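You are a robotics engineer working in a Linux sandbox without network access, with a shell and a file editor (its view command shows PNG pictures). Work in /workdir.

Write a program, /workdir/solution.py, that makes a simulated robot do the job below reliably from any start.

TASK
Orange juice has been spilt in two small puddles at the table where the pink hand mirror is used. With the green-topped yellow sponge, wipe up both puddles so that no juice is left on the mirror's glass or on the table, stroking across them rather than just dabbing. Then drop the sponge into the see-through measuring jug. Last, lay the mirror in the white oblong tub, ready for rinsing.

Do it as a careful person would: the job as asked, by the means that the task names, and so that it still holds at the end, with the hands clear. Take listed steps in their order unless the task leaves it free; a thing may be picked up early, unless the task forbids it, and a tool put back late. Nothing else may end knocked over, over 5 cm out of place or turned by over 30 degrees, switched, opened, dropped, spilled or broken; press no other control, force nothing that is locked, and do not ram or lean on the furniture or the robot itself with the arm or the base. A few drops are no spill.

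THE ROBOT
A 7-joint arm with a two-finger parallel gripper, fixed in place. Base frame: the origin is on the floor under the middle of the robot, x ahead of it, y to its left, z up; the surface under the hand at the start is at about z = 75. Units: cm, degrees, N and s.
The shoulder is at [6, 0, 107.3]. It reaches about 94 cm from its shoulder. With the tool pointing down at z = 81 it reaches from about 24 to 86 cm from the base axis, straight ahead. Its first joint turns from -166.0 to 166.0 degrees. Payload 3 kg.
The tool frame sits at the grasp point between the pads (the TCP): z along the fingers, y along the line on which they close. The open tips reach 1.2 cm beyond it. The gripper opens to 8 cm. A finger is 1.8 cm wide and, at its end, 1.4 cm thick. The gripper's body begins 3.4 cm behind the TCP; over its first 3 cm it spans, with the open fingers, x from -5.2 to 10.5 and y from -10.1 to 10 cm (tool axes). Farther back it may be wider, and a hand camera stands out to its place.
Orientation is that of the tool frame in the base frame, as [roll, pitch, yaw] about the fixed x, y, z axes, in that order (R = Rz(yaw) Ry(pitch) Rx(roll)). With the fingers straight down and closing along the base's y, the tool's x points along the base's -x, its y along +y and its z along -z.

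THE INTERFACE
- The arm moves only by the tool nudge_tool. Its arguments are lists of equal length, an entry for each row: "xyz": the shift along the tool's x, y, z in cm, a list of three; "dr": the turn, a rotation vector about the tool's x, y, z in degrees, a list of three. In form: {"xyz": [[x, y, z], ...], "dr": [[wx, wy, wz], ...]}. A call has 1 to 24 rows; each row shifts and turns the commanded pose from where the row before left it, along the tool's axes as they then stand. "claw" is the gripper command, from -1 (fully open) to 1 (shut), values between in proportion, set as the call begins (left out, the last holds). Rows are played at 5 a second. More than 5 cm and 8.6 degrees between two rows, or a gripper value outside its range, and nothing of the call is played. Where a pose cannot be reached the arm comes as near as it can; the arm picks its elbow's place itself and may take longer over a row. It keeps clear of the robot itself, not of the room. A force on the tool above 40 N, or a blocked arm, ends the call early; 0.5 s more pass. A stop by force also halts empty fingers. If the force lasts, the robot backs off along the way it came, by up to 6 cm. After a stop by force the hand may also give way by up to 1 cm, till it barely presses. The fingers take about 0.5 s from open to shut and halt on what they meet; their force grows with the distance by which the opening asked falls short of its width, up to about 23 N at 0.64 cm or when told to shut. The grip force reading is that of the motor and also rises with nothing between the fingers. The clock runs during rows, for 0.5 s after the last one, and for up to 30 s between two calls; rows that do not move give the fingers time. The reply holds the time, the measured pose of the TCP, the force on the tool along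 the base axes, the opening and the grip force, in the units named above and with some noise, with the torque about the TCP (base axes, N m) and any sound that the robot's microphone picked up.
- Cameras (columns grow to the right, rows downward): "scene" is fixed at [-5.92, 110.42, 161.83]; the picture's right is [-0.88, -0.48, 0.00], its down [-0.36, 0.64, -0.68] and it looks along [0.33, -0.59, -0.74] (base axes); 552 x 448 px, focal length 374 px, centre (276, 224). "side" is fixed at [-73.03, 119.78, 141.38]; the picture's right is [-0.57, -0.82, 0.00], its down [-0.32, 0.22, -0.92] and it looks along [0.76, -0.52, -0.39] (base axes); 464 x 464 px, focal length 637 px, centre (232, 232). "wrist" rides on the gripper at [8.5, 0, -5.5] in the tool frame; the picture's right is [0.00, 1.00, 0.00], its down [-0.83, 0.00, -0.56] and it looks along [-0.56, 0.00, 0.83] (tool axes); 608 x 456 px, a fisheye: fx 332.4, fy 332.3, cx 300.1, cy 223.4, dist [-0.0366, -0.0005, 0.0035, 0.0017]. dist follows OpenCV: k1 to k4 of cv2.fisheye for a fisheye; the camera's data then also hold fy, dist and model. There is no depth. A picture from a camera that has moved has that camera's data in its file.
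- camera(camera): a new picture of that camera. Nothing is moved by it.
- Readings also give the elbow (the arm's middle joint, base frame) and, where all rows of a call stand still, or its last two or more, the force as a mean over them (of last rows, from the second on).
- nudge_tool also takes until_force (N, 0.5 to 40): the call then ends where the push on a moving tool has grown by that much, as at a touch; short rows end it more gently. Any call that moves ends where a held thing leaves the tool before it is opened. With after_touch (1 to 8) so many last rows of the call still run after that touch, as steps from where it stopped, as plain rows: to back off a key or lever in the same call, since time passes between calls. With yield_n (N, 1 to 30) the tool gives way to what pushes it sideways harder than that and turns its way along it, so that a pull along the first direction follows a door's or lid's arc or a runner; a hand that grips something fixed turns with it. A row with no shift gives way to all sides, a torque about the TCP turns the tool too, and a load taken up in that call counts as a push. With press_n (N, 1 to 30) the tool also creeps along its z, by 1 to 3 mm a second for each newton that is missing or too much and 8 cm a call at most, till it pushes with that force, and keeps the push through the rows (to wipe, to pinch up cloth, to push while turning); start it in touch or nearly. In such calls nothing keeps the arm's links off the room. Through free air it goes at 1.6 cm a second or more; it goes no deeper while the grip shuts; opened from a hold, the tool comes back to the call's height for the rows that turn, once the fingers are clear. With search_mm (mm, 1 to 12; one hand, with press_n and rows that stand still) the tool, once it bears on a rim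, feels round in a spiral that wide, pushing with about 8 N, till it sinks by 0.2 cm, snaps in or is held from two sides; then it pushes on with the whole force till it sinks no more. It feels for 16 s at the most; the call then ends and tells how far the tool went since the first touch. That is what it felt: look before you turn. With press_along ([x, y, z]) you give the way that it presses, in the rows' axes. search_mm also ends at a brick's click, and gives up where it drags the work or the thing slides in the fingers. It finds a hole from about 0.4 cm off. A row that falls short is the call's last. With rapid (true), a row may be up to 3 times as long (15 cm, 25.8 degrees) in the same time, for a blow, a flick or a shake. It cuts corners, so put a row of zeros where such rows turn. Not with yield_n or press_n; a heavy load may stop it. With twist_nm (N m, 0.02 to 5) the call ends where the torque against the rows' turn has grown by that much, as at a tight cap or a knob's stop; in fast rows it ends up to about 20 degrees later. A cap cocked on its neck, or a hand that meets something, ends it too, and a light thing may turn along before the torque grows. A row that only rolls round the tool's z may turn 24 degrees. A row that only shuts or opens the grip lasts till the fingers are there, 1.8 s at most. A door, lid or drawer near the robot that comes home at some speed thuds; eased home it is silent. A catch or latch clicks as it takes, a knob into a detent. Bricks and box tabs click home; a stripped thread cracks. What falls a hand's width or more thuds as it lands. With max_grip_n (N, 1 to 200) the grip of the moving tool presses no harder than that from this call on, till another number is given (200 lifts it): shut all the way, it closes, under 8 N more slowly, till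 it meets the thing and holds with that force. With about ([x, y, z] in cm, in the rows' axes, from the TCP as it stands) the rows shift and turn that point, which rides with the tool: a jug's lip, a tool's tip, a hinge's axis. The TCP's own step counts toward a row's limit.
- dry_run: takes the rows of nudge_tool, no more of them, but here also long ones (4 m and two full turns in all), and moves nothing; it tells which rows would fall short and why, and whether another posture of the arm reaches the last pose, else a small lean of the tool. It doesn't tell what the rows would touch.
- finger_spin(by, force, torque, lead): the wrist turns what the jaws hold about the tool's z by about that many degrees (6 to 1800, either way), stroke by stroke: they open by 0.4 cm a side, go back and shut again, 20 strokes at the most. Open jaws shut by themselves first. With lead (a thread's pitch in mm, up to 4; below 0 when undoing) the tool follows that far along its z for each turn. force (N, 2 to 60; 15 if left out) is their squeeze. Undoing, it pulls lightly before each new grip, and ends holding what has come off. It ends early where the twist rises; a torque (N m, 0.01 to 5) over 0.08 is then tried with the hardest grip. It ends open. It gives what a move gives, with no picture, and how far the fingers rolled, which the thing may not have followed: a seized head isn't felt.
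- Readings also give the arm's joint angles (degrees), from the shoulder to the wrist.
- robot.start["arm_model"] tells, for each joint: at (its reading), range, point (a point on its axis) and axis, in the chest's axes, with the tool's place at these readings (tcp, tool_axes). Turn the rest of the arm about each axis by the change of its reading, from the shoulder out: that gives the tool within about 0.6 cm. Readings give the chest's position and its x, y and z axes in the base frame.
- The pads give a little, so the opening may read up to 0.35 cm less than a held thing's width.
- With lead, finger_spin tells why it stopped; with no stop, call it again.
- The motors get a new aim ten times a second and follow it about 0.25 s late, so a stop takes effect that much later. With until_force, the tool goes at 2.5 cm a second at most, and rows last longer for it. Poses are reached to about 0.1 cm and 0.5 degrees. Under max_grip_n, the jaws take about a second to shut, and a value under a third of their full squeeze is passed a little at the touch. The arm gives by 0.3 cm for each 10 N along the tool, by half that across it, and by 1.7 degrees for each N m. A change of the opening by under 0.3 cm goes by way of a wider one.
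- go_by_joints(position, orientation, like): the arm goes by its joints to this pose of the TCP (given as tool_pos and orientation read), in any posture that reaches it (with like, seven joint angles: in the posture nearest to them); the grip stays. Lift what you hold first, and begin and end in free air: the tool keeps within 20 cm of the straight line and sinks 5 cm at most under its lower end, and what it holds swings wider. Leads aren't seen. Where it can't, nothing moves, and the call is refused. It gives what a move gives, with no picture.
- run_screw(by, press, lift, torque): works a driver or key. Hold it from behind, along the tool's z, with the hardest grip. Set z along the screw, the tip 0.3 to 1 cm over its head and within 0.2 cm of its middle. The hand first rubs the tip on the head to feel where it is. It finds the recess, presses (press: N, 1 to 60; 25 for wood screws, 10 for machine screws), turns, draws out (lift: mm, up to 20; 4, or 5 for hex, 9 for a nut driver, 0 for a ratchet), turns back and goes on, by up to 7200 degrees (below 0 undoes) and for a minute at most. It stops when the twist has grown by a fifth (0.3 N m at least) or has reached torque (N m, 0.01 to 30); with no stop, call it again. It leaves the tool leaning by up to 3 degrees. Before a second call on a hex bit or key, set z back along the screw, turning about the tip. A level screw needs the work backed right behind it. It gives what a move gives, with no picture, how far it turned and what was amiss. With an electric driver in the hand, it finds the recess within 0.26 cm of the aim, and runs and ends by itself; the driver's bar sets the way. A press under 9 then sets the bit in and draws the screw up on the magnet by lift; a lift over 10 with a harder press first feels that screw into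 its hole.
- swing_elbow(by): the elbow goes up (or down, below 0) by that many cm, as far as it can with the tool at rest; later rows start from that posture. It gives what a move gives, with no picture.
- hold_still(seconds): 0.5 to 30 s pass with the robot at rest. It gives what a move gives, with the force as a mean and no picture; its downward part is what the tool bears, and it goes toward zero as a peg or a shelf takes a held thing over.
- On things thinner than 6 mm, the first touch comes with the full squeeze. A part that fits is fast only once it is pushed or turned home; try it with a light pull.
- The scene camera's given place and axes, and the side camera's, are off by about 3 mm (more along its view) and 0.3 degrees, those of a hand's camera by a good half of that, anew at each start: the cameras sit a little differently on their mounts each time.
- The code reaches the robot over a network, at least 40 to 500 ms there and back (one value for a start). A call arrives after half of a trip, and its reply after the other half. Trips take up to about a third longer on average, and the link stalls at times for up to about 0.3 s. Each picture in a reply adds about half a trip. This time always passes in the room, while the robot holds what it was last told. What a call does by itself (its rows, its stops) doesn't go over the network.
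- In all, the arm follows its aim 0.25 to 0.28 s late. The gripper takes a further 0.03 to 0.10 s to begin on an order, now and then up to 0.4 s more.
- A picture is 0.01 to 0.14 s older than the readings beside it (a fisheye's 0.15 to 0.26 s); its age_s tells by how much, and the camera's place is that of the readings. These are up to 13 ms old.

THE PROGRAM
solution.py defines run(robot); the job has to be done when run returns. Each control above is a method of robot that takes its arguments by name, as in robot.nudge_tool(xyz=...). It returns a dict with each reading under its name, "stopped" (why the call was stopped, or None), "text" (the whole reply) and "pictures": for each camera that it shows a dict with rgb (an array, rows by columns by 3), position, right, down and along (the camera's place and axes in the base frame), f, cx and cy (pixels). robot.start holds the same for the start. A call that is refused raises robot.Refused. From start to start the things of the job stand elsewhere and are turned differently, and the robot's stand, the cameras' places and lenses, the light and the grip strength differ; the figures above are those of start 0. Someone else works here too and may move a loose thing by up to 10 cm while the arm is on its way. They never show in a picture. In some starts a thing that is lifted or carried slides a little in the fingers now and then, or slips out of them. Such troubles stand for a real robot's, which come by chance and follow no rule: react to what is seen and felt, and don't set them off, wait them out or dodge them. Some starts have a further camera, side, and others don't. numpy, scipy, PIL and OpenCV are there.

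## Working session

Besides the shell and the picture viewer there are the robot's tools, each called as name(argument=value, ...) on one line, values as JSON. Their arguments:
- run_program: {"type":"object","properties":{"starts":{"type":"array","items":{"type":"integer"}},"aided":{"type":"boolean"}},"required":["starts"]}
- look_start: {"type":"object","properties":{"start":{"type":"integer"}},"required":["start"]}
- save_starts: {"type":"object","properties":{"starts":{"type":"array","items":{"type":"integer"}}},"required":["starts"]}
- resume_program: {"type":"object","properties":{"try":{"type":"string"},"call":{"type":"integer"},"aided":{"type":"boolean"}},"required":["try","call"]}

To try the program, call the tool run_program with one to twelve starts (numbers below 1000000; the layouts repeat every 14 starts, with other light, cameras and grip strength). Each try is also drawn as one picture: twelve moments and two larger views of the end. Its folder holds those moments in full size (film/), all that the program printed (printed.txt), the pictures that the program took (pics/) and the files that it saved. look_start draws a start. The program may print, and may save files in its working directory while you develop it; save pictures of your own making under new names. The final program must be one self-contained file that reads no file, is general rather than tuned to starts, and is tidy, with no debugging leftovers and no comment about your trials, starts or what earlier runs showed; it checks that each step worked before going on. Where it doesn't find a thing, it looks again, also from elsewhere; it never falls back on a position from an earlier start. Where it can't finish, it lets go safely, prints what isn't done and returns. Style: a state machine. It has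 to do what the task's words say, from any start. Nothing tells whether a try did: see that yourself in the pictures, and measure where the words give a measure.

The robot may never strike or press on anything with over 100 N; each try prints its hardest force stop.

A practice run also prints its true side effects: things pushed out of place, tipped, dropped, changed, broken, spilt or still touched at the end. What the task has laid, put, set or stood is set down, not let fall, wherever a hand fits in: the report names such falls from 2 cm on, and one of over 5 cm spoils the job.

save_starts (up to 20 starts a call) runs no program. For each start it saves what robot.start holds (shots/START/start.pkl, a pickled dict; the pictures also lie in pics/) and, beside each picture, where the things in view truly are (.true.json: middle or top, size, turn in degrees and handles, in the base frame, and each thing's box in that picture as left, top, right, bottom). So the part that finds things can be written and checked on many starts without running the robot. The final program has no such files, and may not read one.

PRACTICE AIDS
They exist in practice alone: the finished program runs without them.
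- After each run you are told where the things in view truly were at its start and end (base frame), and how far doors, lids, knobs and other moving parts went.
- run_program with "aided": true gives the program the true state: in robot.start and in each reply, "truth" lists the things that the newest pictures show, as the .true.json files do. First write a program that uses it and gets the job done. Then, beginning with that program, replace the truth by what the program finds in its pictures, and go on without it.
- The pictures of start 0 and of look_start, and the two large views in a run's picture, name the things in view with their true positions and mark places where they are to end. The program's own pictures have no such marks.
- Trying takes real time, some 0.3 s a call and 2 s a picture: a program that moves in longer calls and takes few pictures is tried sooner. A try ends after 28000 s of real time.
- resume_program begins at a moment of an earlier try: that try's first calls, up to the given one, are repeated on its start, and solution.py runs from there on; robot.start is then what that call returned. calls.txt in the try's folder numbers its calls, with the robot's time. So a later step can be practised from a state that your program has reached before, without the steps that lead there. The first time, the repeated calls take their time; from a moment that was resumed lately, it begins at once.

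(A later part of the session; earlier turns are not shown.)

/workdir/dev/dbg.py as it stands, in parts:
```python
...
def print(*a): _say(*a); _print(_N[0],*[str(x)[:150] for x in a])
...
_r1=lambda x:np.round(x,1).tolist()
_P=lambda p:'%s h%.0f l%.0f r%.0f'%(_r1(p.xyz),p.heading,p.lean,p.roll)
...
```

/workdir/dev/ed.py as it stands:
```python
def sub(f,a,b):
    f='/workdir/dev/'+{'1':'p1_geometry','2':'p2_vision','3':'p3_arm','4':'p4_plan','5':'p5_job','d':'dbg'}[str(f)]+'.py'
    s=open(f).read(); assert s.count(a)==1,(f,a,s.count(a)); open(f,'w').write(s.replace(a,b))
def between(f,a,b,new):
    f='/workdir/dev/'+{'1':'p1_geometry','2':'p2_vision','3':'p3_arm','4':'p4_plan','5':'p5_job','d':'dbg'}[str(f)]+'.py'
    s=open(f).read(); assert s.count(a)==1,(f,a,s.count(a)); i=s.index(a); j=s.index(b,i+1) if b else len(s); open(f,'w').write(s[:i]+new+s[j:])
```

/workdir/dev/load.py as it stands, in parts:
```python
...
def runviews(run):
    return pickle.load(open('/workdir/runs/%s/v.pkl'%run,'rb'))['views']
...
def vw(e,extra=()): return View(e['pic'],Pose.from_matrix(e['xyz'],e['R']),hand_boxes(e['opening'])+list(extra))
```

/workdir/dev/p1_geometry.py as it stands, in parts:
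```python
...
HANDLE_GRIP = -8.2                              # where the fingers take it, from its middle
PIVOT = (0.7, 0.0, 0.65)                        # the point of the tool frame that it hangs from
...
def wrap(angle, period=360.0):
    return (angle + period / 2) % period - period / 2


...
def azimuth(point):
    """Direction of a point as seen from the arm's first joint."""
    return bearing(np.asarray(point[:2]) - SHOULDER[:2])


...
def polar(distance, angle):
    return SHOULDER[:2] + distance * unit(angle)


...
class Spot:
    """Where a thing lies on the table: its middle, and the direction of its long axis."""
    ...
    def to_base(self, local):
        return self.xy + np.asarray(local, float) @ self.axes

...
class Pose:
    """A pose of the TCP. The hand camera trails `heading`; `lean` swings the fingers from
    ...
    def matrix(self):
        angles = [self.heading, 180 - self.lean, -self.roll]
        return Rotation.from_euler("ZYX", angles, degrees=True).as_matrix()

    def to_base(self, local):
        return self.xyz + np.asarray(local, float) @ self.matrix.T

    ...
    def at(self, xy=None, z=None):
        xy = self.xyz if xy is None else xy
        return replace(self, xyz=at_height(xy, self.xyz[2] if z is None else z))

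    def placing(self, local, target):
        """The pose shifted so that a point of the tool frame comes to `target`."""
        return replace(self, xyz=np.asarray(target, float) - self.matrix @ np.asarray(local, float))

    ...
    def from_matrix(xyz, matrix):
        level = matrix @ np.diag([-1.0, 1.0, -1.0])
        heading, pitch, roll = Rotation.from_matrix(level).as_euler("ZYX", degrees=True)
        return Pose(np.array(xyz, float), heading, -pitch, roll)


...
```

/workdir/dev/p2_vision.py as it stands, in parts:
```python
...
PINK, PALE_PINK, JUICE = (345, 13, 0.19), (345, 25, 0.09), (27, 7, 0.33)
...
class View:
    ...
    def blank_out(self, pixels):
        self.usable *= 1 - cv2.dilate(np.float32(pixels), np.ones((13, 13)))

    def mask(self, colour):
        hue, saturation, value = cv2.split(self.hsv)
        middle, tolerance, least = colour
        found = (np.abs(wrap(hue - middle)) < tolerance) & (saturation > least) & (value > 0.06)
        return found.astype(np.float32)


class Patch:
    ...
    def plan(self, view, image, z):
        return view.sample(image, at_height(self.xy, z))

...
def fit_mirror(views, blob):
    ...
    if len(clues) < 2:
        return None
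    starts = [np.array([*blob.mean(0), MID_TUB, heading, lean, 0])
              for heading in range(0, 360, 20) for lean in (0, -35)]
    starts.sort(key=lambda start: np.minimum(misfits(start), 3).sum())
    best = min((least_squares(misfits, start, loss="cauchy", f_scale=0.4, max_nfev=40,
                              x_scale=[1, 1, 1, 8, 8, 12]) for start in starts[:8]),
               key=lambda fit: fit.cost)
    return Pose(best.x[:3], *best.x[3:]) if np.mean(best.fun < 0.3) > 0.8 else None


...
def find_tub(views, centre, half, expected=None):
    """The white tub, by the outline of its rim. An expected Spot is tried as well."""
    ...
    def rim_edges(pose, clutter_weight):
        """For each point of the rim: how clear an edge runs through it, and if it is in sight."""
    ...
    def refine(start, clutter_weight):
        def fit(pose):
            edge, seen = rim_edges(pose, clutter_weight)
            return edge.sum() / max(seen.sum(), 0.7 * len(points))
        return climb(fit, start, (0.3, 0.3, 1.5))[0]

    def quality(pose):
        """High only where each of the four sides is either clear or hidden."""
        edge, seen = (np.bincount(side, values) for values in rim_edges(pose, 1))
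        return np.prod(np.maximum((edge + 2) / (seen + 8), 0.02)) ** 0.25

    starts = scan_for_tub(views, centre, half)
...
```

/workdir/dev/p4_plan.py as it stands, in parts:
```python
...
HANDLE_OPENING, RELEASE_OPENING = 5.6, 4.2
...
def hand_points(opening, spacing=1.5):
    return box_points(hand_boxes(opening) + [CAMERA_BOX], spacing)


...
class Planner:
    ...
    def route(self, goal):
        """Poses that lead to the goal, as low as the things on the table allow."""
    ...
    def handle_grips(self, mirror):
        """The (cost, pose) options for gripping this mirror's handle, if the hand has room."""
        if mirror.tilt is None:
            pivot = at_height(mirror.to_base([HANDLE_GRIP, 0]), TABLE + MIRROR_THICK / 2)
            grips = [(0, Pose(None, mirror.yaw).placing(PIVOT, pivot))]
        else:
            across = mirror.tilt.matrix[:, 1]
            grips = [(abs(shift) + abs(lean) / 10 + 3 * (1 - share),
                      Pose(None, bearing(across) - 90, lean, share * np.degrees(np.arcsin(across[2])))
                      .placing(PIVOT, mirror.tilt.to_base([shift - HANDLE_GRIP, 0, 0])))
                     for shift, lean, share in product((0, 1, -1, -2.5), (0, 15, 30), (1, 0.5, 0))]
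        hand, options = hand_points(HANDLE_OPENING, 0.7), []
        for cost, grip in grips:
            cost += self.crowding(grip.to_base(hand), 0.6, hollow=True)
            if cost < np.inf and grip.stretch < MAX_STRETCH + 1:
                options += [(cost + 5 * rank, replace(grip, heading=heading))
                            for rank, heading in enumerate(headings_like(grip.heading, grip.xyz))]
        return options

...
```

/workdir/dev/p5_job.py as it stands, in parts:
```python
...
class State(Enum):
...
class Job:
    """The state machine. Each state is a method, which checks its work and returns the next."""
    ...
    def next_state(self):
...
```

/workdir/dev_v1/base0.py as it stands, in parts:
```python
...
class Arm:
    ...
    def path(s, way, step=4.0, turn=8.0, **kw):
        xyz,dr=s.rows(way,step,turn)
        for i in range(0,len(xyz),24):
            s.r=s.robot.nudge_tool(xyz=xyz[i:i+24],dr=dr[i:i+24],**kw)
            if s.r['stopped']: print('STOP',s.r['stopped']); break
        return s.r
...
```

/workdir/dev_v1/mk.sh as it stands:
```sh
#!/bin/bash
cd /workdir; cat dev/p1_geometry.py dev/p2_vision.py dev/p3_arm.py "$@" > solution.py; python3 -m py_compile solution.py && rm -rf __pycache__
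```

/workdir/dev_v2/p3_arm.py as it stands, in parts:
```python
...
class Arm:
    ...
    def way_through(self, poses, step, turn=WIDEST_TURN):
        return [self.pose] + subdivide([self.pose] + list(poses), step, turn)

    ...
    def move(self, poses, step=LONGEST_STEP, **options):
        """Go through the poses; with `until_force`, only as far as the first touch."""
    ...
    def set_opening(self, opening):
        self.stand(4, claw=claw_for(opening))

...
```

```bash
cd /workdir; cat dev/p5_job.py; cat dev/dbg.py dev/inj_mirror.py dev/mk.sh
```

```text
# ----------------------------------------------------------------------------- the job

MOST_VISITS, MOST_SETBACKS = 20, 5      # for each state
GLASS_LANES = (0, 0.8, -0.8)            # each is wiped once, and once more if juice is left
MOST_TABLE_WIPES = 6
PINCH = 0.66                            # of its width: holds the sponge without wringing it out
FINDERS = {"sponge": find_sponge, "mirror": find_any_mirror, "jug": find_jug, "tub": find_tub}
# Places of the hand camera for a close look: cm toward the robot and to the left, height, lean.
VIEWPOINTS = {"sponge": [(12, 0, 103, -5)], "mirror": [(12, 10, 109, -5), (12, -10, 109, -5)],
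              "jug": [(5, 0, 105, 0)], "tub": [(14, -10, 112, -5), (14, 10, 112, -5)]}
# Sweeps over the table: distance from the robot, angle to either side, number of pictures.
SWEEPS = ((41, 50, 6), (58, 52, 8), (49, 65, 11))


class State(Enum):
    SURVEY = "finding the things"
    FETCH_SPONGE = "taking the sponge"
    REST_SPONGE = "setting the sponge down for a better grip"
    WIPE_GLASS = "wiping the mirror's glass"
    WIPE_TABLE = "wiping the table"
    DROP_SPONGE = "dropping the sponge into the jug"
    CHECK_JUG = "looking for the sponge in the jug"
    CHECK_MIRROR = "seeing where the mirror lies"
    DRAG_MIRROR = "drawing the mirror to where the hand has room"
    FETCH_MIRROR = "taking the mirror"
    LAY_MIRROR = "laying the mirror in the tub"
    BACK_OFF = "backing off"
    GIVE_UP = "giving up"
    DONE = "done"


class Job:
    """The state machine. Each state is a method, which checks its work and returns the next."""

    def __init__(self, robot):
        self.robot = robot
        self.arm = Arm(robot, self.check_hold)
        self.plan = Planner(self.arm)
        self.at = self.plan.at
        self.to_do = [State.SURVEY, State.WIPE_GLASS, State.WIPE_TABLE, State.DROP_SPONGE,
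                      State.LAY_MIRROR]
        self.unfinished = []        # steps that were carried out but didn't get their result
        self.held = None            # "sponge", "mirror" or None
        self.seat = None            # how the held thing was last seen to sit in the fingers
        self.way_down = []          # poses that put the held thing back where it was taken
        self.sponge_home = None
        self.maybe_wet = []         # places on the table that are still to be looked over
        self.wipes = Counter()

    def run(self):
        state, visits, setbacks = State.SURVEY, Counter(), Counter()
        while state is not State.DONE:
            visits[state] += 1
            if visits[state] > MOST_VISITS or setbacks[state] >= MOST_SETBACKS:
                state = State.GIVE_UP
            try:
                state = getattr(self, state.name.lower())()
            except (Setback, self.robot.Refused) as trouble:
                print(f"Setback in {state.value}: {trouble}.")
                setbacks[state] += 1
                state = State.DONE if state is State.GIVE_UP else State.BACK_OFF
        left = ", ".join(step.value for step in self.unfinished + self.to_do)
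        print(f"Not done: {left}." if left else "The job is done.")

    def next_state(self):
        if not self.to_do:
            return State.DONE
        if self.held or self.to_do[0] is State.SURVEY:
            return self.to_do[0]
        if self.to_do[0] is State.LAY_MIRROR:
            return State.CHECK_MIRROR
        return State.CHECK_JUG if self.to_do[0] is State.DROP_SPONGE else State.FETCH_SPONGE

    def finish_step(self, worked=True):
        step = self.to_do.pop(0)
        if not worked:
            self.unfinished.append(step)
        return self.next_state()

    # ---- states

    def survey(self):
        self.search([name for name in (*FINDERS, "puddle") if name not in self.at])
        self.sponge_home = self.at["sponge"].xy
        self.suspect(self.at["puddle"].xy)
        self.suspect(head_of(self.at["mirror"]))
        return self.finish_step()

    def fetch_sponge(self):
        for name, near in (("tub", 30), ("jug", 25)):
            if np.linalg.norm(self.at[name].xy - self.at["sponge"].xy) < near:
                self.locate(name)
        self.locate("sponge")
        grip = self.hover("sponge", find_sponge, self.plan.sponge_grip)
        self.descend(grip, OPEN)
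        size = self.at["sponge"].size
        self.arm.set_opening(PINCH * size[1])
        self.take("sponge", held_sponge_parts(size), [grip, grip.backed(7)])
        if abs(grip.roll) + abs(grip.lean) > 4:
            return State.REST_SPONGE
        return self.next_state()

    def rest_sponge(self):
        down = self.plan.resting_place(self.sponge_home)
        self.travel(down.backed(3))
        self.arm.move([down.backed(-2)], step=0.4, until_force=3)
        self.let_go(OPEN, down.xyz[:2])
        self.arm.move([down.backed(8)], step=2.5)
        return State.FETCH_SPONGE

    def wipe_glass(self):
        """The mirror is light and slides, so the strokes are gentle and run outward, and the
        mirror is looked at again after each pair of them."""
        view, head = self.look_at_glass()
        count = self.wipes["glass"]
        if count >= len(GLASS_LANES):
            clean = not len(self.juice_round(view, head, on_glass=True))
            if clean or count >= 2 * len(GLASS_LANES):
                return self.finish_step(clean)
        if not self.sponge_sits_well():
            return State.REST_SPONGE
        lane = GLASS_LANES[count % len(GLASS_LANES)]
        ends = [end.at(end.to_base([lane, 0, 0]))
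                for end in self.plan.stroke_ends(head, TABLE + MIRROR_THICK, 4.5)]
        for start, end in (ends, ends[::-1]):
            self.stroke([blend(start, end, 0.15), end], press=1.1, step=0.45)
        self.wipes["glass"] += 1
        return State.WIPE_GLASS

    def wipe_table(self):
        """Wipe the puddle, and then whatever drops show at the places that may be wet."""
        place = self.maybe_wet[0]
        view = self.look_aside(place)
        if self.wipes["table"]:
            drops = self.juice_round(view, place, on_glass=False)
            if not len(drops):
                self.maybe_wet.pop(0)
                return State.WIPE_TABLE if self.maybe_wet else self.finish_step()
            if self.wipes["table"] >= MOST_TABLE_WIPES:
                return self.finish_step(worked=False)
            place = drops[np.linalg.norm(drops - drops[0], axis=1) < 6].mean(0)
        if not self.sponge_sits_well():
            return State.REST_SPONGE
        first, last = self.plan.stroke_ends(place, TABLE, 5.5)
        self.stroke([end.at(end.to_base([lane, 0, 0]))
                     for lane in (0, 1.2, -1.2) for end in (first, last, first)], press=4, step=1.2)
        self.wipes["table"] += 1
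        return State.WIPE_TABLE

    def drop_sponge(self):
        jug = self.locate("jug")
        if not self.sponge_sits_well():
            return State.REST_SPONGE
        above = self.plan.above_jug()
        self.travel(above)
        self.look()
        drop = self.plan.over_jug(above.heading, above.lean)
        self.arm.move([drop.at(z=above.xyz[2]), drop], step=2)
        self.let_go(OPEN, jug.xy)
        self.arm.move([drop.at(z=drop.xyz[2] + 7)])
        return State.CHECK_JUG

    def check_jug(self):
        jug = self.at["jug"]
        views = [self.look_from(jug.xy, 5, left, 105, 0) for left in (-3, 3)]
        return self.finish_step() if sponge_in_jug(views, jug) else State.FETCH_SPONGE

    def check_mirror(self):
        tub, mirror = self.locate("tub"), self.locate("mirror")
        if mirror_in_tub(mirror, tub):
            return self.finish_step()
        return State.FETCH_MIRROR if mirror.tilt or self.plan.handle_grips(mirror) else State.DRAG_MIRROR

    def drag_mirror(self):
        ends = self.plan.dragging(self.at["puddle"].xy)
        self.arm.set_opening(0)
        self.stroke(ends, press=4, step=0.8)
        return State.CHECK_MIRROR

    def fetch_mirror(self):
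        if self.at["mirror"].tilt:
            grip = self.plan.mirror_grip()
            self.travel(grip.backed(11))
            self.descend(grip, HANDLE_OPENING)
        else:
            grip = self.hover("mirror", find_mirror, self.plan.mirror_grip)
            self.descend(grip, HANDLE_OPENING, beyond=0.4)
        self.arm.set_opening(0)
        self.seat = HANDLE_GRIP, 70
        self.take("mirror", self.swinging_mirror(), self.plan.raising(grip))
        return State.LAY_MIRROR

    def lay_mirror(self):
        tub = self.at["tub"]
        self.travel(self.plan.above_tub())
        seen = find_tub([self.look()], tub.xy, 12, expected=tub)
        if seen is None or np.linalg.norm(seen.xy - tub.xy) > 1.2:
            tub = self.locate("tub")
            self.travel(self.plan.above_tub())
        grip, droop = self.seat
        way = self.plan.laying(grip, droop - self.arm.pose.lean)
        self.arm.move(way[:-1], step=2.5)
        self.arm.move(way[-1:], step=0.4, until_force=5)
        self.let_go(RELEASE_OPENING, tub.xy)
        self.arm.move([self.arm.pose.backed(8)], step=2)
        return State.CHECK_MIRROR

    def back_off(self):
        here = self.arm.pose
        if here.xyz[2] < JUG_RIM + 8:
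            self.arm.move([here.at(z=here.xyz[2] + 8).drawn_in()], step=2.5)
        return self.next_state()

    def give_up(self):
        """Put back what the fingers hold, and move clear."""
        if self.held:
            self.travel(self.way_down[0])
            self.arm.move(self.way_down, step=0.5, until_force=5)
            self.let_go(OPEN, self.arm.pose.xyz[:2])
        here = self.arm.pose
        self.arm.move([here.at(z=max(here.xyz[2], JUG_RIM + 8)).drawn_in()], step=2.5)
        return State.DONE

    # ---- looking

    def look(self):
        """A picture with the held thing blanked out, after noting how that sits in the fingers."""
        view, tool = self.arm.look(), self.arm.pose
        if self.held == "sponge":
            size = self.at["sponge"].size
            self.seat = find_held_sponge(view, tool, size)
            parts = held_sponge_parts(size, *(self.seat or ()))
            self.plan.load = parts[0]
            view.blank_out(silhouette(view, [tool.to_base(parts[0])]))
        elif self.held == "mirror":
            self.seat = find_held_mirror(view, tool) or self.seat
            self.plan.load = np.vstack(self.swinging_mirror())
            view.blank_out(binary_fill_holes(view.mask(PALE_PINK) > 0))
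        return view

    def look_from(self, target, *viewpoint, **options):
        self.travel(self.plan.viewpoint(target, *viewpoint, **options))
        return self.look()

    def look_aside(self, target, turn=0):
        """A picture from the side that lies farther in on the table, where the tub stands.
        From there the glass doesn't mirror the held sponge."""
        side = np.copysign(1, wrap(bearing(self.at["tub"].xy - target) - azimuth(target)))
        return self.look_from(target, 4, 13 * side, 100, turn=-turn * side)

    def search(self, names):
        """Sweep the hand camera over the table till all these things are found."""
        scene = View(self.robot.camera(camera="scene")["pictures"]["scene"])
        middle = polar(55, azimuth(self.arm.pose.xyz))
        hint = find_sponge([scene], middle, 80) or find_mirror([scene], middle, 80)
        middle = polar(55, azimuth(hint.xy if hint else middle))
        missing = list(names)
        for distance, spread, count in SWEEPS:
            angles = azimuth(middle) + np.linspace(-spread, spread, count)
            if azimuth(self.arm.pose.xyz) > azimuth(middle):
                angles = angles[::-1]
            views = [self.look_from(polar(distance, angle), 0, 0, 119, -15) for angle in angles]
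            for name in list(missing):
                if name in FINDERS:
                    found = FINDERS[name](views, middle, 55)
                else:
                    found = find_puddle(views, middle, 60, self.at.get("mirror"))
                if found:
                    self.at[name] = found
                    missing.remove(name)
            if not missing:
                return
        raise Setback(f"can't find the {' and the '.join(missing)}")

    def look_for(self, name, place):
        views = [self.look_from(place, *viewpoint) for viewpoint in VIEWPOINTS[name]]
        return FINDERS[name](views, place, 14 if name in ("tub", "jug") else 24)

    def locate(self, name):
        """Look afresh at a thing, which someone may have moved; from elsewhere if need be."""
        last = Spot(self.at[name].xy, azimuth(self.at[name].xy))
        for place in last.to_base([(0, 0), (0, 9), (8, 0), (0, -9), (-8, 0)]):
            found = self.look_for(name, place)
            if found:
                break
        else:
            self.search([name])
            found = self.at[name]
        if np.linalg.norm(found.xy - place) > 6:
            found = self.look_for(name, found.xy) or found
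        self.at[name] = found
        return found

    def hover(self, name, find, plan_grip):
        """Bring the open hand over a thing and see it again from there. Returns the grip."""
        for _ in range(3):
            last = self.at[name].xy
            self.travel(plan_grip().backed(11), claw=claw_for(OPEN))
            seen = find([self.look()], last, 20)
            if seen is None:
                raise Setback(f"the {name} is no longer in sight")
            self.at[name] = seen
            if np.linalg.norm(seen.xy - last) < 1.5:
                return plan_grip()
        raise Setback(f"the {name} doesn't stay put")

    def look_at_glass(self):
        """A picture that shows all of the mirror's glass, and the middle of the glass."""
        for _ in range(3):
            last = head_of(self.at["mirror"])
            view = self.look_aside(last)
            seen = find_mirror([view], last, 18)
            self.at["mirror"] = seen or self.locate("mirror")
            head = head_of(self.at["mirror"])
            self.suspect(head)
            if seen and np.linalg.norm(head - last) < 2:
                return view, head
        raise Setback("the mirror doesn't stay put")

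    def juice_round(self, view, centre, on_glass):
        """Points at which juice shows in this view, and also in a second one from elsewhere."""
        def traces_in(picture):
            if on_glass:
                return find_traces(picture, centre, GLASS_RADIUS, TABLE + MIRROR_THICK)
            traces = find_traces(picture, centre, 10, TABLE)
            return traces[mirror_distance(self.at["mirror"].to_local(traces)) > 1]

        first = traces_in(view)
        if not len(first):
            return first
        second = traces_in(self.look_aside(centre, turn=35))
        return second[KDTree(first).query(second)[0] < 0.6]

    def suspect(self, place):
        if all(np.linalg.norm(place - known) > 3 for known in self.maybe_wet):
            self.maybe_wet.append(place)

    def sponge_sits_well(self):
        along, down = self.seat or (np.inf, np.inf)
        return abs(along) < 1.5 and -0.4 < down < 1.1

    def swinging_mirror(self):
        """Points wherever the held mirror may hang, since it can turn between the fingers."""
        return [part for droop in (40, 65, 90) for part in held_mirror_parts(self.seat[0], droop)]

    # ---- handling

    def travel(self, goal, **options):
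        step = 3 if self.held == "mirror" else LONGEST_STEP
        self.arm.move(self.plan.route(goal), step=step, **options)

    def descend(self, grip, opening, beyond=0.0):
        """Bring the fingers down round a thing, and that far beyond to feel for the table."""
        self.arm.move([grip.backed(9.5)], claw=claw_for(opening))
        self.arm.move([grip.backed(1.5)], step=0.5, until_force=4)
        if gap(self.arm.pose, grip.backed(1.5)) < 0.8:
            self.arm.move([grip.backed(-beyond)], step=0.15, until_force=3)
        if abs(grip.to_local(self.arm.pose.xyz)[2]) > 0.6:
            raise Setback("the fingers met something on their way down")

    def take(self, name, parts, way_up):
        self.held, self.plan.load, self.way_down = name, np.vstack(parts), way_up[::-1]
        self.check_hold()
        self.arm.move(way_up[1:], step=2.5)

    def check_hold(self):
        if self.held and (self.arm.opening < 0.8 or self.arm.reading["gripper_force"] < 1.0):
            name = self.held
            self.note_release(self.arm.pose.xyz[:2])
            raise Setback(f"the {name} isn't in the fingers")

    def note_release(self, place):
        self.at[self.held] = replace(self.at[self.held], xy=place)
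        self.held, self.plan.load = None, NO_LOAD

    def let_go(self, opening, place):
        self.note_release(place)
        self.arm.set_opening(opening)

    def stroke(self, poses, press, step):
        """Touch the sponge down at the first pose and wipe through the others with that force."""
        self.travel(poses[0].backed(3))
        self.arm.move([poses[0].backed(1.2)], step=2)
        self.arm.move([poses[0].backed(-1)], step=0.2, until_force=2.5)
        self.arm.stand(6, press_n=press)
        for pose in poses[1:]:
            self.arm.move([self.arm.pose.at(pose.xyz)], step=step, press_n=press)
        self.arm.move([self.arm.pose.backed(3)], step=2)


def run(robot):
    Job(robot).run()


# ---- development overlay
import pickle as _pk, traceback as _tb
_LOG=[]; _VIEWS=[]; _OUT=[]; _N=[0]; _ST=['']; _LAST={}
_print=print
def _say(*a): _OUT.append('%4d '%_N[0]+' '.join(map(str,a)))
def print(*a): _say(*a); _print(_N[0],*[str(x)[:150] for x in a])
def _wrap_state(n):
    f=getattr(Job,n)
    def g(self,*a,**k):
        _say('>> %s t=%.0f'%(n,self.arm.reading['t'])); _ST[0]=n
        if n=='rest_sponge': print('rest',self.seat and _r1(self.seat))
        return f(self,*a,**k)
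    setattr(Job,n,g)
for _s in State:
    if _s is not State.DONE: _wrap_state(_s.name.lower())
class _Spy:
    def __init__(s,r): s._r=r; s.Refused=r.Refused; s.start=r.start
    def __getattr__(s,n):
        f=getattr(s._r,n)
        def g(**k):
            _N[0]+=1
            r=f(**k)
            if n=='camera': s.pic=r['pictures'][k['camera']]
            if n=='nudge_tool':
                _LOG.append((_N[0],_ST[0],{a:b for a,b in k.items() if a not in('xyz','dr')},len(k['xyz']),{a:b for a,b in r.items() if a!='pictures'}))
                t=[l[:90] for l in r['text'].split('\n') if 'reach' in l or 'sound' in l or 'heard' in l]
                if (r['stopped'] and 'until_force' not in k) or t: _say('   call',(r['stopped'] or '')[:60],t,r['tool_pos'],r['gripper_width'],r['gripper_force'])
                for o in r.get('truth',[]) or []:
                    if 'centre' in o and o['name'] in('sponge','hand mirror','measuring jug','soaking tub'):
                        c=np.array(o['centre']); b=_LAST.get(o['name']); _LAST[o['name']]=c
                        if b is not None and np.linalg.norm(c-b)>1 and abs(c[2]-b[2])<0.3 and np.linalg.norm(c-r['tool_pos'])>4 and (c[2]<77 or o['name'] in('measuring jug','soaking tub')):
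                            print('MOVED',o['name'],b,c,_ST[0],'d%.0f'%np.linalg.norm(b-r['tool_pos']))
            return r
        return g
_look=Arm.look
def _look2(self,*a,**k):
    v=_look(self,*a,**k); _VIEWS.append(dict(n=_N[0],state=_ST[0],pic=self.robot.pic,xyz=self.pose.xyz,R=self.pose.matrix,opening=self.opening,truth=self.reading.get('truth'))); return v
Arm.look=_look2
def _after(C,n,fn):
    f=getattr(C,n)
    def g(self,*a,**k):
        r=f(self,*a,**k); fn(self,r,*a); return r
    setattr(C,n,g)
_r1=lambda x:np.round(x,1).tolist()
_P=lambda p:'%s h%.0f l%.0f r%.0f'%(_r1(p.xyz),p.heading,p.lean,p.roll)
_after(Job,'search',lambda s,r,*a:_say('   found',{k:(_r1(v.xy),round(v.yaw)) for k,v in s.at.items()}))
_after(Job,'locate',lambda s,r,n:_say('   located',n,_r1(r.xy),round(r.yaw),r.size,r.tilt and _P(r.tilt)))
_after(Job,'look',lambda s,r:s.held and _say('   seat',s.seat and _r1(s.seat),s.arm.opening,s.arm.reading['gripper_force']))
_after(Planner,'sponge_grip',lambda s,r:_say('   grip',_P(r),_r1(s.clearances(r.to_base(hand_points(8))))))
_after(Planner,'dragging',lambda s,r,*a:print('   drag',_P(r[0]),_r1(r[1].xyz)))
_after(Planner,'mirror_grip',lambda s,r:_say('   grip',_P(r)))
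_after(Planner,'stroke_ends',lambda s,r,*a:_say('   strokes',_P(r[0]),_r1(r[1].xyz)))
_after(Planner,'above_jug',lambda s,r,*a:_say('   drop',_P(r)))
_after(Planner,'laying',lambda s,r,*a:_say('   lay',_P(r[1]),'->',_P(r[-1])))
def _spyfn(n,fmt):
    f=globals()[n]
    def g(*a,**k):
        r=f(*a,**k); _say('  ',n,fmt(r,*a)); return r
    globals()[n]=g
_spyfn('find_traces',lambda r,v,c,reach,z:(reach,len(r),_r1(c),len(r) and _r1(r.mean(0))))
_spyfn('find_tub',lambda r,*a:r and (_r1(r.xy),round(r.yaw)))
def run(robot):
    try: Job(_Spy(robot)).run()
    except Exception: _print(_tb.format_exc()[-900:])
    open('log.txt','w').write('\n'.join(_OUT)+'\n')
    _pk.dump(dict(views=_VIEWS,log=_LOG),open('v.pkl','wb'))

# ---- test overlay: skip the wiping, let the mirror fall near the tub a few times
_init=Job.__init__
def _init2(self,robot):
    _init(self,robot); self.to_do=[State.SURVEY,State.DROP_SPONGE,State.LAY_MIRROR]; self.drops=0
    self.rng=np.random.default_rng(int(abs(robot.start['tool_pos'][0])*1000+robot.start['pictures']['wrist']['rgb'].sum())%100000)
Job.__init__=_init2
MOST_SETBACKS=8
_lay=Job.lay_mirror
def _lay2(self):
    if self.drops<3:
        self.drops+=1
        p=self.plan.above_tub(); tub=self.plan.tub_outward()
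        self.travel(p)
        xy=tub.to_base([self.rng.uniform(-21,-11),self.rng.uniform(-9,9)])
        self.travel(replace(p.at(xy),heading=p.heading+self.rng.uniform(-40,40)).drawn_in())
        self.arm.set_opening(5)
    return _lay(self)
Job.lay_mirror=_lay2
_fm=Job.check_mirror
def _fm2(self):
    r=_fm(self); m=self.at['mirror']
    T=[o for o in self.arm.reading.get('truth',[]) if o['name']=='hand mirror']
    print('mirror',_P(m.tilt) if m.tilt else (_r1(m.xy),round(m.yaw)),'true',T and (T[0]['centre'],T[0]['yaw'],T[0]['tilt']),r.name)
    return r
Job.check_mirror=_fm2
#!/bin/bash
cd /workdir; cat dev/p1_geometry.py dev/p2_vision.py dev/p3_arm.py dev/p4_plan.py dev/p5_job.py "$@" > solution.py; python3 -m py_compile solution.py && rm -rf __pycache__
```

```bash
cd /workdir; cat tmp/t16.py; cat dev/load.py; ls shots runs | head -120; python3 - <<'E'
import json,glob
f=sorted(glob.glob('/workdir/shots/0/pics/*scene*.true.json'))[0]
print(open(f).read()[:3000])
E
```

```text
exec(open('/workdir/dev/load.py').read())
import os
src=open('/workdir/dev/p2_vision.py').read()
i=src.index('def find_tub'); j=src.index('def sponge_in_jug')
exec(src[i:j].replace("    if best is None or","    Q[:]=[sorted([(round(float(quality(p)),2),p) for p in [refine(s,1) for s in starts]],key=lambda x:-x[0])]\n    if best is None or"))
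Q=[]
def rep(name,views,c,half,xy):
    t=find_tub(views,c,half)
    good=[q for q,p in Q[0] if np.linalg.norm(p[:2]-xy)<1.2]; bad=[q for q,p in Q[0] if np.linalg.norm(p[:2]-xy)>2]
    return (max(good,default=0),max(bad,default=0))
part=int(sys.argv[1])
if part==0:
    R=[]
    for run,a,b,t in pickle.load(open('/workdir/tmp/tubs.pkl','rb'))[::2]:
        xy=np.array(t['centre'][:2]); c=(np.array(a['pic']['position'])+b['pic']['position'])[:2]/2; c=c+14*unit(azimuth(c))
        r=rep(run,[vw(a),vw(b)],c,14,xy); R.append(r)
        if r[0]<0.42 or r[1]>0.27: print(run,a['n'],r,round(np.linalg.norm(c-xy)))
    print('close',np.min(R,0),np.max(R,0))
else:
    for d in sorted(glob.glob('/workdir/runs/01[89]*')):
        run=os.path.basename(d); V=[e for e in runviews(run) if e['state']=='survey']
        xy=np.array([o for e in V for o in e['truth'] if o['name']=='soaking tub' and 'centre' in o][0]['centre'][:2])
        print(run[2:],rep(run,[vw(e) for e in V],polar(55,(azimuth(V[2]['xyz'])+azimuth(V[3]['xyz']))/2),55,xy),end='; ')
import sys; sys.path.insert(0,'/workdir/dev')
exec(''.join(open('/workdir/dev/%s.py'%n).read() for n in ('p1_geometry','p2_vision','p3_arm','p4_plan','p5_job')))
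from tools import grid,label,datasets,pickle,glob,loadpic,ortho,chroma
import time
def views_of(D,kind):
    return [View(p,Pose.from_matrix(t,R),hand_boxes(8)) for n,p,t,R in D['pics'] if n==kind]
def err(s,t,per=360):
    if s is None: return '   --none--   '
    return '%4.2f %5.1f'%(np.linalg.norm(s.xy-t[:2]), wrap(s.yaw-t[2],per) if len(t)>2 else 0)
def runviews(run):
    return pickle.load(open('/workdir/runs/%s/v.pkl'%run,'rb'))['views']
def runlog(run):
    return pickle.load(open('/workdir/runs/%s/v.pkl'%run,'rb'))['log']
def vw(e,extra=()): return View(e['pic'],Pose.from_matrix(e['xyz'],e['R']),hand_boxes(e['opening'])+list(extra))
runs:
002_start0
003_start0
004_start0
005_start0
006_start0
007_start0
008_start0
008_start1
008_start2
008_start3
008_start4
008_start5
008_start6
009_start10
009_start11
009_start12
009_start13
009_start7
009_start8
009_start9
010_start0
011_start0
012_start0
013_start0
013_start2
013_start6
014_start0
014_start1
014_start10
014_start11
014_start2
014_start3
014_start4
014_start5
014_start6
014_start7
014_start8
014_start9
015_start1
015_start11
015_start12
015_start13
015_start2
015_start6
015_start9
016_start11
017_start11
018_start0
018_start1
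018_start11
018_start13
018_start2
018_start6
018_start9
019_start10
019_start12
019_start3
019_start4
019_start5
019_start7
019_start8
020_start12
020_start2
020_start3
020_start5
020_start7
020_start8

shots:
0
1
10
11
12
13
2
3
4
5
6
7
8
9
{"time_s": 0.0, "things": [{"name": "sponge", "centre": [26.4, 56.1, 76.6], "corners": [[30.0, 60.2, 75.3], [21.4, 57.9, 75.3], [22.9, 52.1, 76.7], [31.5, 54.4, 77.9]], "top_z": 78.2, "box": [248, 248, 286, 278]}, {"name": "measuring jug", "centre": [47.3, 61.1, 82.2], "size": [17.3, 12.0, 14.5], "yaw": -111.0, "tilt": 0, "foot_top_z": [75.0, 89.5], "handles": [[44.5, 53.6, 83.0]], "box": [159, 202, 221, 266]}, {"name": "hand mirror", "centre": [5.0, 61.5, 75.6], "size": [23.5, 11.5, 1.2], "yaw": -45.0, "tilt": 0, "foot_top_z": [75.0, 76.2], "handles": [[0.0, 66.5, 75.6]], "box": [299, 275, 351, 357]}, {"name": "soaking tub", "top": [25.3, 85.4, 75.3], "size": [25.0, 13.0], "yaw": 129.0}]}
```

```bash
cd /workdir; export OMP_NUM_THREADS=1; python3 - <<'E'
s=open('tmp/t16.py').read()
s=s.replace("""xy=np.array([o for e in V for o in e['truth'] if o['name']=='soaking tub' and 'centre' in o][0]['centre'][:2])""","""o=[o for e in V for o in e['truth'] if o['name']=='soaking tub'][0]; xy=np.array(o.get('centre',o.get('top'))[:2])""")
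s=s.replace("01[89]*","0[12][890]*")
open('tmp/t16.py','w').write(s)
E
time python3 tmp/t16.py 1
```

```text
Traceback (most recent call last):
  File "/workdir/tmp/t16.py", line 21, in <module>
    run=os.path.basename(d); V=[e for e in runviews(run) if e['state']=='survey']
                                           ~~~~~~~~^^^^^
  File "<string>", line 11, in runviews
FileNotFoundError: [Errno 2] No such file or directory: '/workdir/runs/010_start0/v.pkl'

real	0m0.729s
user	0m0.615s
sys	0m0.100s
```

```bash
cd /workdir; export OMP_NUM_THREADS=1; sed -i 's#sorted(glob.glob(./workdir/runs/0\[12\]\[890\]\*.))#sorted(glob.glob("/workdir/runs/01[89]*")+glob.glob("/workdir/runs/020*"))#' tmp/t16.py; time python3 tmp/t16.py 1
```

```text
8_start0 (0.34, 0.27); 8_start1 (0.51, 0.27); 8_start11 (0.39, 0.27); 8_start13 (0.35, 0.3); 8_start2 (0.47, 0.25); 8_start6 (0.46, 0.27); 8_start9 (0.37, 0.29); 9_start10 (0.46, 0.29); 9_start12 (0.43, 0.29); 9_start3 (0.38, 0.22); 9_start4 (0.33, 0.25); 9_start5 (0.45, 0.37); 9_start7 (0.41, 0.3); 9_start8 (0.45, 0.32); 0_start12 (0.43, 0.29); 0_start2 (0.49, 0.24); 0_start3 (0.38, 0.22); 0_start5 (0.45, 0.19); 0_start7 (0.43, 0.29); 0_start8 (0.45, 0.29); 
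real	1m47.538s
user	1m46.867s
sys	0m5.234s
```

```bash
cd /workdir; export OMP_NUM_THREADS=1; cat > tmp/t17.py <<'E'
exec(open('/workdir/dev/load.py').read())
import os
src=open('/workdir/dev/p2_vision.py').read()
i=src.index('def find_tub'); j=src.index('def sponge_in_jug')
exec(src[i:j].replace("    if best is None or","    Q[:]=[sorted([(round(float(quality(p)),2),p,[np.bincount(side,v) for v in rim_edges(p,1)]) for p in [refine(s,1) for s in starts]],key=lambda x:-x[0])]\n    if best is None or"))
Q=[]
for run in sys.argv[1:]:
    V=[e for e in runviews(run) if e['state']=='survey']
    o=[o for e in V for o in e['truth'] if o['name']=='soaking tub'][0]; xy=np.array(o.get('centre',o.get('top'))[:2])
    find_tub([vw(e) for e in V],polar(55,(azimuth(V[2]['xyz'])+azimuth(V[3]['xyz']))/2),55)
    print(run,xy,o['yaw'])
    seen=[]
    for q,p,(e,s) in Q[0]:
        if any(np.linalg.norm(p[:2]-x)<1 for x in seen): continue
        seen.append(p[:2]); print('  ',q,np.round(p,1),'d%.0f'%np.linalg.norm(p[:2]-xy),np.round(e/np.maximum(s,1),2),s)
        if len(seen)>2: break
E
python3 tmp/t17.py 018_start0 018_start13 018_start9 019_start4 019_start5 019_start8 018_start11
```

```text
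018_start0 [25.3 85.4] 129.0
   0.34 [ 25.9  85.6 129.1] d1 [0.3  0.47 0.51 0.23] [31. 61. 31. 61.]
   0.27 [ -0.7 104.   41.3] d32 [0.   0.25 0.67 0.13] [ 0. 29. 28. 40.]
   0.24 [ -4.2  92.8 138.3] d30 [0.44 0.14 0.17 0.28] [17. 45. 31. 61.]
018_start13 [46.1 66.2] -62.0
   0.35 [ 45.8  65.9 118.2] d0 [0.42 0.49 0.59 0.16] [31. 61. 31. 61.]
   0.3 [ 41.2 103.8 134.1] d38 [0.   0.61 0.12 0.  ] [ 0. 61.  1.  0.]
   0.2 [ 43.2 101.6 134.7] d36 [0.02 0.72 0.02 0.  ] [18. 57. 12.  0.]
018_start9 [55.9 71.3] 112.0
   0.37 [ 55.6  70.8 110.3] d1 [0.28 0.35 0.57 0.42] [31. 61. 31. 61.]
   0.29 [-12.2 107.5 132.2] d77 [0.02 0.37 0.42 0.25] [ 1. 42. 28.  2.]
019_start4 [46.1 69.2] -47.0
   0.33 [ 46.6  69.1 133.9] d0 [0.59 0.28 0.59 0.15] [31. 61. 31. 61.]
   0.25 [ 50.6  73.1 135.7] d6 [0.23 0.12 0.24 0.55] [31. 61. 31. 61.]
   0.22 [29.6 81.6 43. ] d21 [ 0.83  0.22 -0.01  0.39] [28. 55. 31. 61.]
019_start5 [84.1 20.8] 152.0
   0.45 [ 84.   20.9 153.2] d0 [0.55 0.44 0.58 0.4 ] [31. 61. 31. 57.]
   0.37 [57.9 95.9 85.1] d80 [0.   0.76 0.27 0.6 ] [ 0. 25. 31. 13.]
   0.34 [59.7 96.1 83.3] d79 [0.   0.86 0.32 0.  ] [ 0. 33. 29.  0.]
019_start8 [69. 37.] -158.0
   0.45 [68.7 36.7 22.4] d0 [0.2  0.63 0.69 0.61] [31. 61. 31. 61.]
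   0.32 [ 98.4 -47.8  88.5] d90 [0.   0.77 0.   0.  ] [ 0. 44.  0.  0.]
   0.26 [ 98.5 -45.3  90.2] d87 [-0.03  0.73  0.    0.  ] [ 1. 52.  7.  0.]
018_start11 [52.2 55. ] 62.0
   0.39 [52.4 54.5 62. ] d1 [0.16 0.48 0.59 0.56] [31. 61. 31. 61.]
   0.27 [ 39.8 105.7 134.3] d52 [-0.02  0.59  0.    0.  ] [ 4. 57.  0.  0.]
   0.25 [49.6 49.2 61.1] d6 [0.15 0.35 0.12 0.48] [31. 61. 31. 61.]
```

```bash
cd /workdir; export OMP_NUM_THREADS=1; python3 - <<'E'
exec(open('/workdir/dev/ed.py').read())
sub(2,'''        """High only where each of the four sides is either clear or hidden."""
        edge, seen = (np.bincount(side, values) for values in rim_edges(pose, 1))
        return np.prod(np.maximum((edge + 2) / (seen + 8), 0.02)) ** 0.25
''','''        """High only where most of the rim is in sight, and each side is clear or hidden."""
        edge, seen = (np.bincount(side, values) for values in rim_edges(pose, 1))
        clear = np.prod(np.maximum((edge + 2) / (seen + 8), 0.02)) ** 0.25
        return clear * min(1, seen.sum() / (0.7 * len(points)))
''')
s=open('tmp/t16.py').read()
s=s.replace("else:\n    for d in","""elif part==2:
    for d in sorted(glob.glob("/workdir/runs/01[89]*")+glob.glob("/workdir/runs/020*")):
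        run=os.path.basename(d); V=[e for e in runviews(run) if e['state']=='lay_mirror']
        for e in V[:1]:
            o=[o for o in e['truth'] if o['name']=='soaking tub']
            if not o: continue
            o=o[0]; xy=np.array(o.get('centre',o.get('top'))[:2])
            v=vw(e); v.blank_out(binary_fill_holes(v.mask(PALE_PINK)>0))
            t=find_tub([v],xy,12,expected=Spot(xy+0.2,o['yaw']))
            good=[q for q,p in Q[0] if np.linalg.norm(p[:2]-xy)<1.2]; bad=[q for q,p in Q[0] if np.linalg.norm(p[:2]-xy)>2]
            print(run[2:],max(good,default=0),max(bad,default=0),end='; ')
else:
    for d in""")
open('tmp/t16.py','w').write(s)
E
(python3 tmp/t16.py 1 > tmp/o1.txt 2>&1 &) ; python3 tmp/t16.py 2; echo; python3 tmp/t16.py 0; sleep 20; cat tmp/o1.txt
```

```text
8_start0 0.44 0.22; 8_start1 0.47 0.2; 8_start11 0.46 0.21; 8_start13 0.51 0.22; 8_start2 0.55 0.27; 8_start6 0.33 0.25; 8_start9 0.47 0.14; 9_start10 0.53 0.41; 9_start12 0.29 0.23; 9_start3 0.46 0.2; 9_start4 0.58 0.25; 9_start5 0.53 0.21; 9_start7 0.5 0; 0_start2 0.53 0.44; 0_start3 0.51 0.46; 0_start7 0.47 0; 0_start8 0.42 0.34; 
019_start10 29 (0.55, 0.28) 0
019_start3 147 (0.56, 0.41) 0
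019_start8 151 (0.52, 0.32) 0
019_start8 199 (0.43, 0.31) 1
019_start8 233 (0.47, 0.3) 0
020_start3 79 (0.57, 0.4) 0
020_start3 147 (0.5, 0.33) 1
020_start3 163 (0.51, 0.31) 2
020_start3 175 (0.52, 0.37) 5
020_start3 212 (0.5, 0.31) 0
020_start3 280 (0.53, 0.28) 0
020_start3 296 (0.54, 0.32) 1
020_start3 308 (0.57, 0.39) 5
020_start3 345 (0.53, 0.33) 0
020_start8 37 (0.52, 0.34) 0
020_start8 187 (0.51, 0.34) 0
close [0.43 0.  ] [0.59 0.41]
8_start0 (0.34, 0.24); 8_start1 (0.51, 0.11); 8_start11 (0.39, 0.25); 8_start13 (0.35, 0.2); 8_start2 (0.47, 0.12); 8_start6 (0.46, 0.15); 8_start9 (0.37, 0.17); 9_start10 (0.46, 0.18); 9_start12 (0.43, 0.13); 9_start3 (0.38, 0.22); 9_start4 (0.33, 0.25); 9_start5 (0.45, 0.2); 9_start7 (0.41, 0.14); 9_start8 (0.45, 0.14); 0_start12 (0.43, 0.13); 0_start2 (0.49, 0.13); 0_start3 (0.38, 0.22); 0_start5 (0.45, 0.13); 0_start7 (0.43, 0.14); 0_start8 (0.45, 0.14); 
```

```bash
cd /workdir; python3 - <<'E'
exec(open('/workdir/dev/ed.py').read())
sub(2,'''    return Pose(best.x[:3], *best.x[3:]) if np.mean(best.fun < 0.3) > 0.8 else None
''','''    if np.mean(best.fun < 0.3) < 0.8:
        return None
    return Pose.from_matrix(best.x[:3], Pose(None, *best.x[3:]).matrix)
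''')
between(4,'''            across = mirror.tilt.matrix[:, 1]''','''        hand, options = hand_points(HANDLE_OPENING, 0.7), []''','''            roll, grips = np.clip(wrap(mirror.tilt.roll, 180), -40, 40), []
            for shift, lean, share in product((0, 1, -1, -2.5), (0, 15, 30), (1, 0.5, 0)):
                pivot = mirror.tilt.to_base([shift - HANDLE_GRIP, 0, 0])
                grip = Pose(None, mirror.yaw, lean, share * roll).placing(PIVOT, pivot)
                grips.append((abs(shift) + lean / 10 + 3 * (1 - share), grip))
''')
sub(5,"beyond=0.4","beyond=0.1")
sub(5,'''        if abs(grip.roll) + abs(grip.lean) > 4:
            return State.REST_SPONGE
        return self.next_state()
''','''        askew = abs(grip.roll) + abs(grip.lean) > 4
        off_centre = np.linalg.norm(grip.xyz[:2] - self.at["sponge"].xy) > 1
        return State.REST_SPONGE if askew or off_centre else self.next_state()
''')
E
cat dev/ed.py; grep -n "def handle_grips" -A22 dev/p4_plan.py
```

```text
def sub(f,a,b):
    f='/workdir/dev/'+{'1':'p1_geometry','2':'p2_vision','3':'p3_arm','4':'p4_plan','5':'p5_job','d':'dbg'}[str(f)]+'.py'
    s=open(f).read(); assert s.count(a)==1,(f,a,s.count(a)); open(f,'w').write(s.replace(a,b))
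def between(f,a,b,new):
    f='/workdir/dev/'+{'1':'p1_geometry','2':'p2_vision','3':'p3_arm','4':'p4_plan','5':'p5_job','d':'dbg'}[str(f)]+'.py'
    s=open(f).read(); assert s.count(a)==1,(f,a,s.count(a)); i=s.index(a); j=s.index(b,i+1) if b else len(s); open(f,'w').write(s[:i]+new+s[j:])
181:    def handle_grips(self, mirror):
182-        """The (cost, pose) options for gripping this mirror's handle, if the hand has room."""
183-        if mirror.tilt is None:
184-            pivot = at_height(mirror.to_base([HANDLE_GRIP, 0]), TABLE + MIRROR_THICK / 2)
185-            grips = [(0, Pose(None, mirror.yaw).placing(PIVOT, pivot))]
186-        else:
187-            roll, grips = np.clip(wrap(mirror.tilt.roll, 180), -40, 40), []
188-            for shift, lean, share in product((0, 1, -1, -2.5), (0, 15, 30), (1, 0.5, 0)):
189-                pivot = mirror.tilt.to_base([shift - HANDLE_GRIP, 0, 0])
190-                grip = Pose(None, mirror.yaw, lean, share * roll).placing(PIVOT, pivot)
191-                grips.append((abs(shift) + lean / 10 + 3 * (1 - share), grip))
192-        hand, options = hand_points(HANDLE_OPENING, 0.7), []
193-        for cost, grip in grips:
194-            cost += self.crowding(grip.to_base(hand), 0.6, hollow=True)
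195-            if cost < np.inf and grip.stretch < MAX_STRETCH + 1:
196-                options += [(cost + 5 * rank, replace(grip, heading=heading))
197-                            for rank, heading in enumerate(headings_like(grip.heading, grip.xyz))]
198-        return options
199-
200-    def mirror_grip(self):
201-        return self.cheapest([(cost, [grip.backed(10)] + self.raising(grip))
202-                              for cost, grip in self.handle_grips(self.at["mirror"])],
203-                             "at the mirror")[1]
```

```bash
cd /workdir; cat > dev/inj_sponge.py <<'E'

# ---- test overlay: let the sponge fall a few times, and the mirror once beside the tub
_init=Job.__init__
def _init2(self,robot):
    _init(self,robot); self.drops=Counter()
    self.rng=np.random.default_rng(int(abs(robot.start['tool_pos'][0])*1000+robot.start['pictures']['wrist']['rgb'].sum())%100000)
Job.__init__=_init2
_travel=Job.travel
def _travel2(self,goal,**k):
    st=_ST[0]
    if self.held=='sponge' and st in('wipe_glass','wipe_table','drop_sponge') and not self.drops[st] and (self.rng.uniform()<0.3 or abs(goal.lean)>50):
        self.drops[st]+=1
        way=self.arm.way_through(self.plan.route(goal),4.5)
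        n=int(len(way)*self.rng.uniform(0.3,0.9))
        self.arm.move(way[1:n+1]); print('inject at',_P(self.arm.pose))
        self.arm.set_opening(8)
    return _travel(self,goal,**k)
Job.travel=_travel2
_loc=Job.locate
def _loc2(self,name):
    r=_loc(self,name)
    if name=='sponge':
        T=[o for o in self.arm.reading.get('truth',[]) if o['name']=='sponge']
        print('sponge',_r1(r.xy),round(r.yaw),r.size,'true',T and (T[0]['centre'],T[0].get('top_z')))
    return r
Job.locate=_loc2
E
dev/mk.sh dev/dbg.py dev/inj_sponge.py
```

```text
(no output)
```

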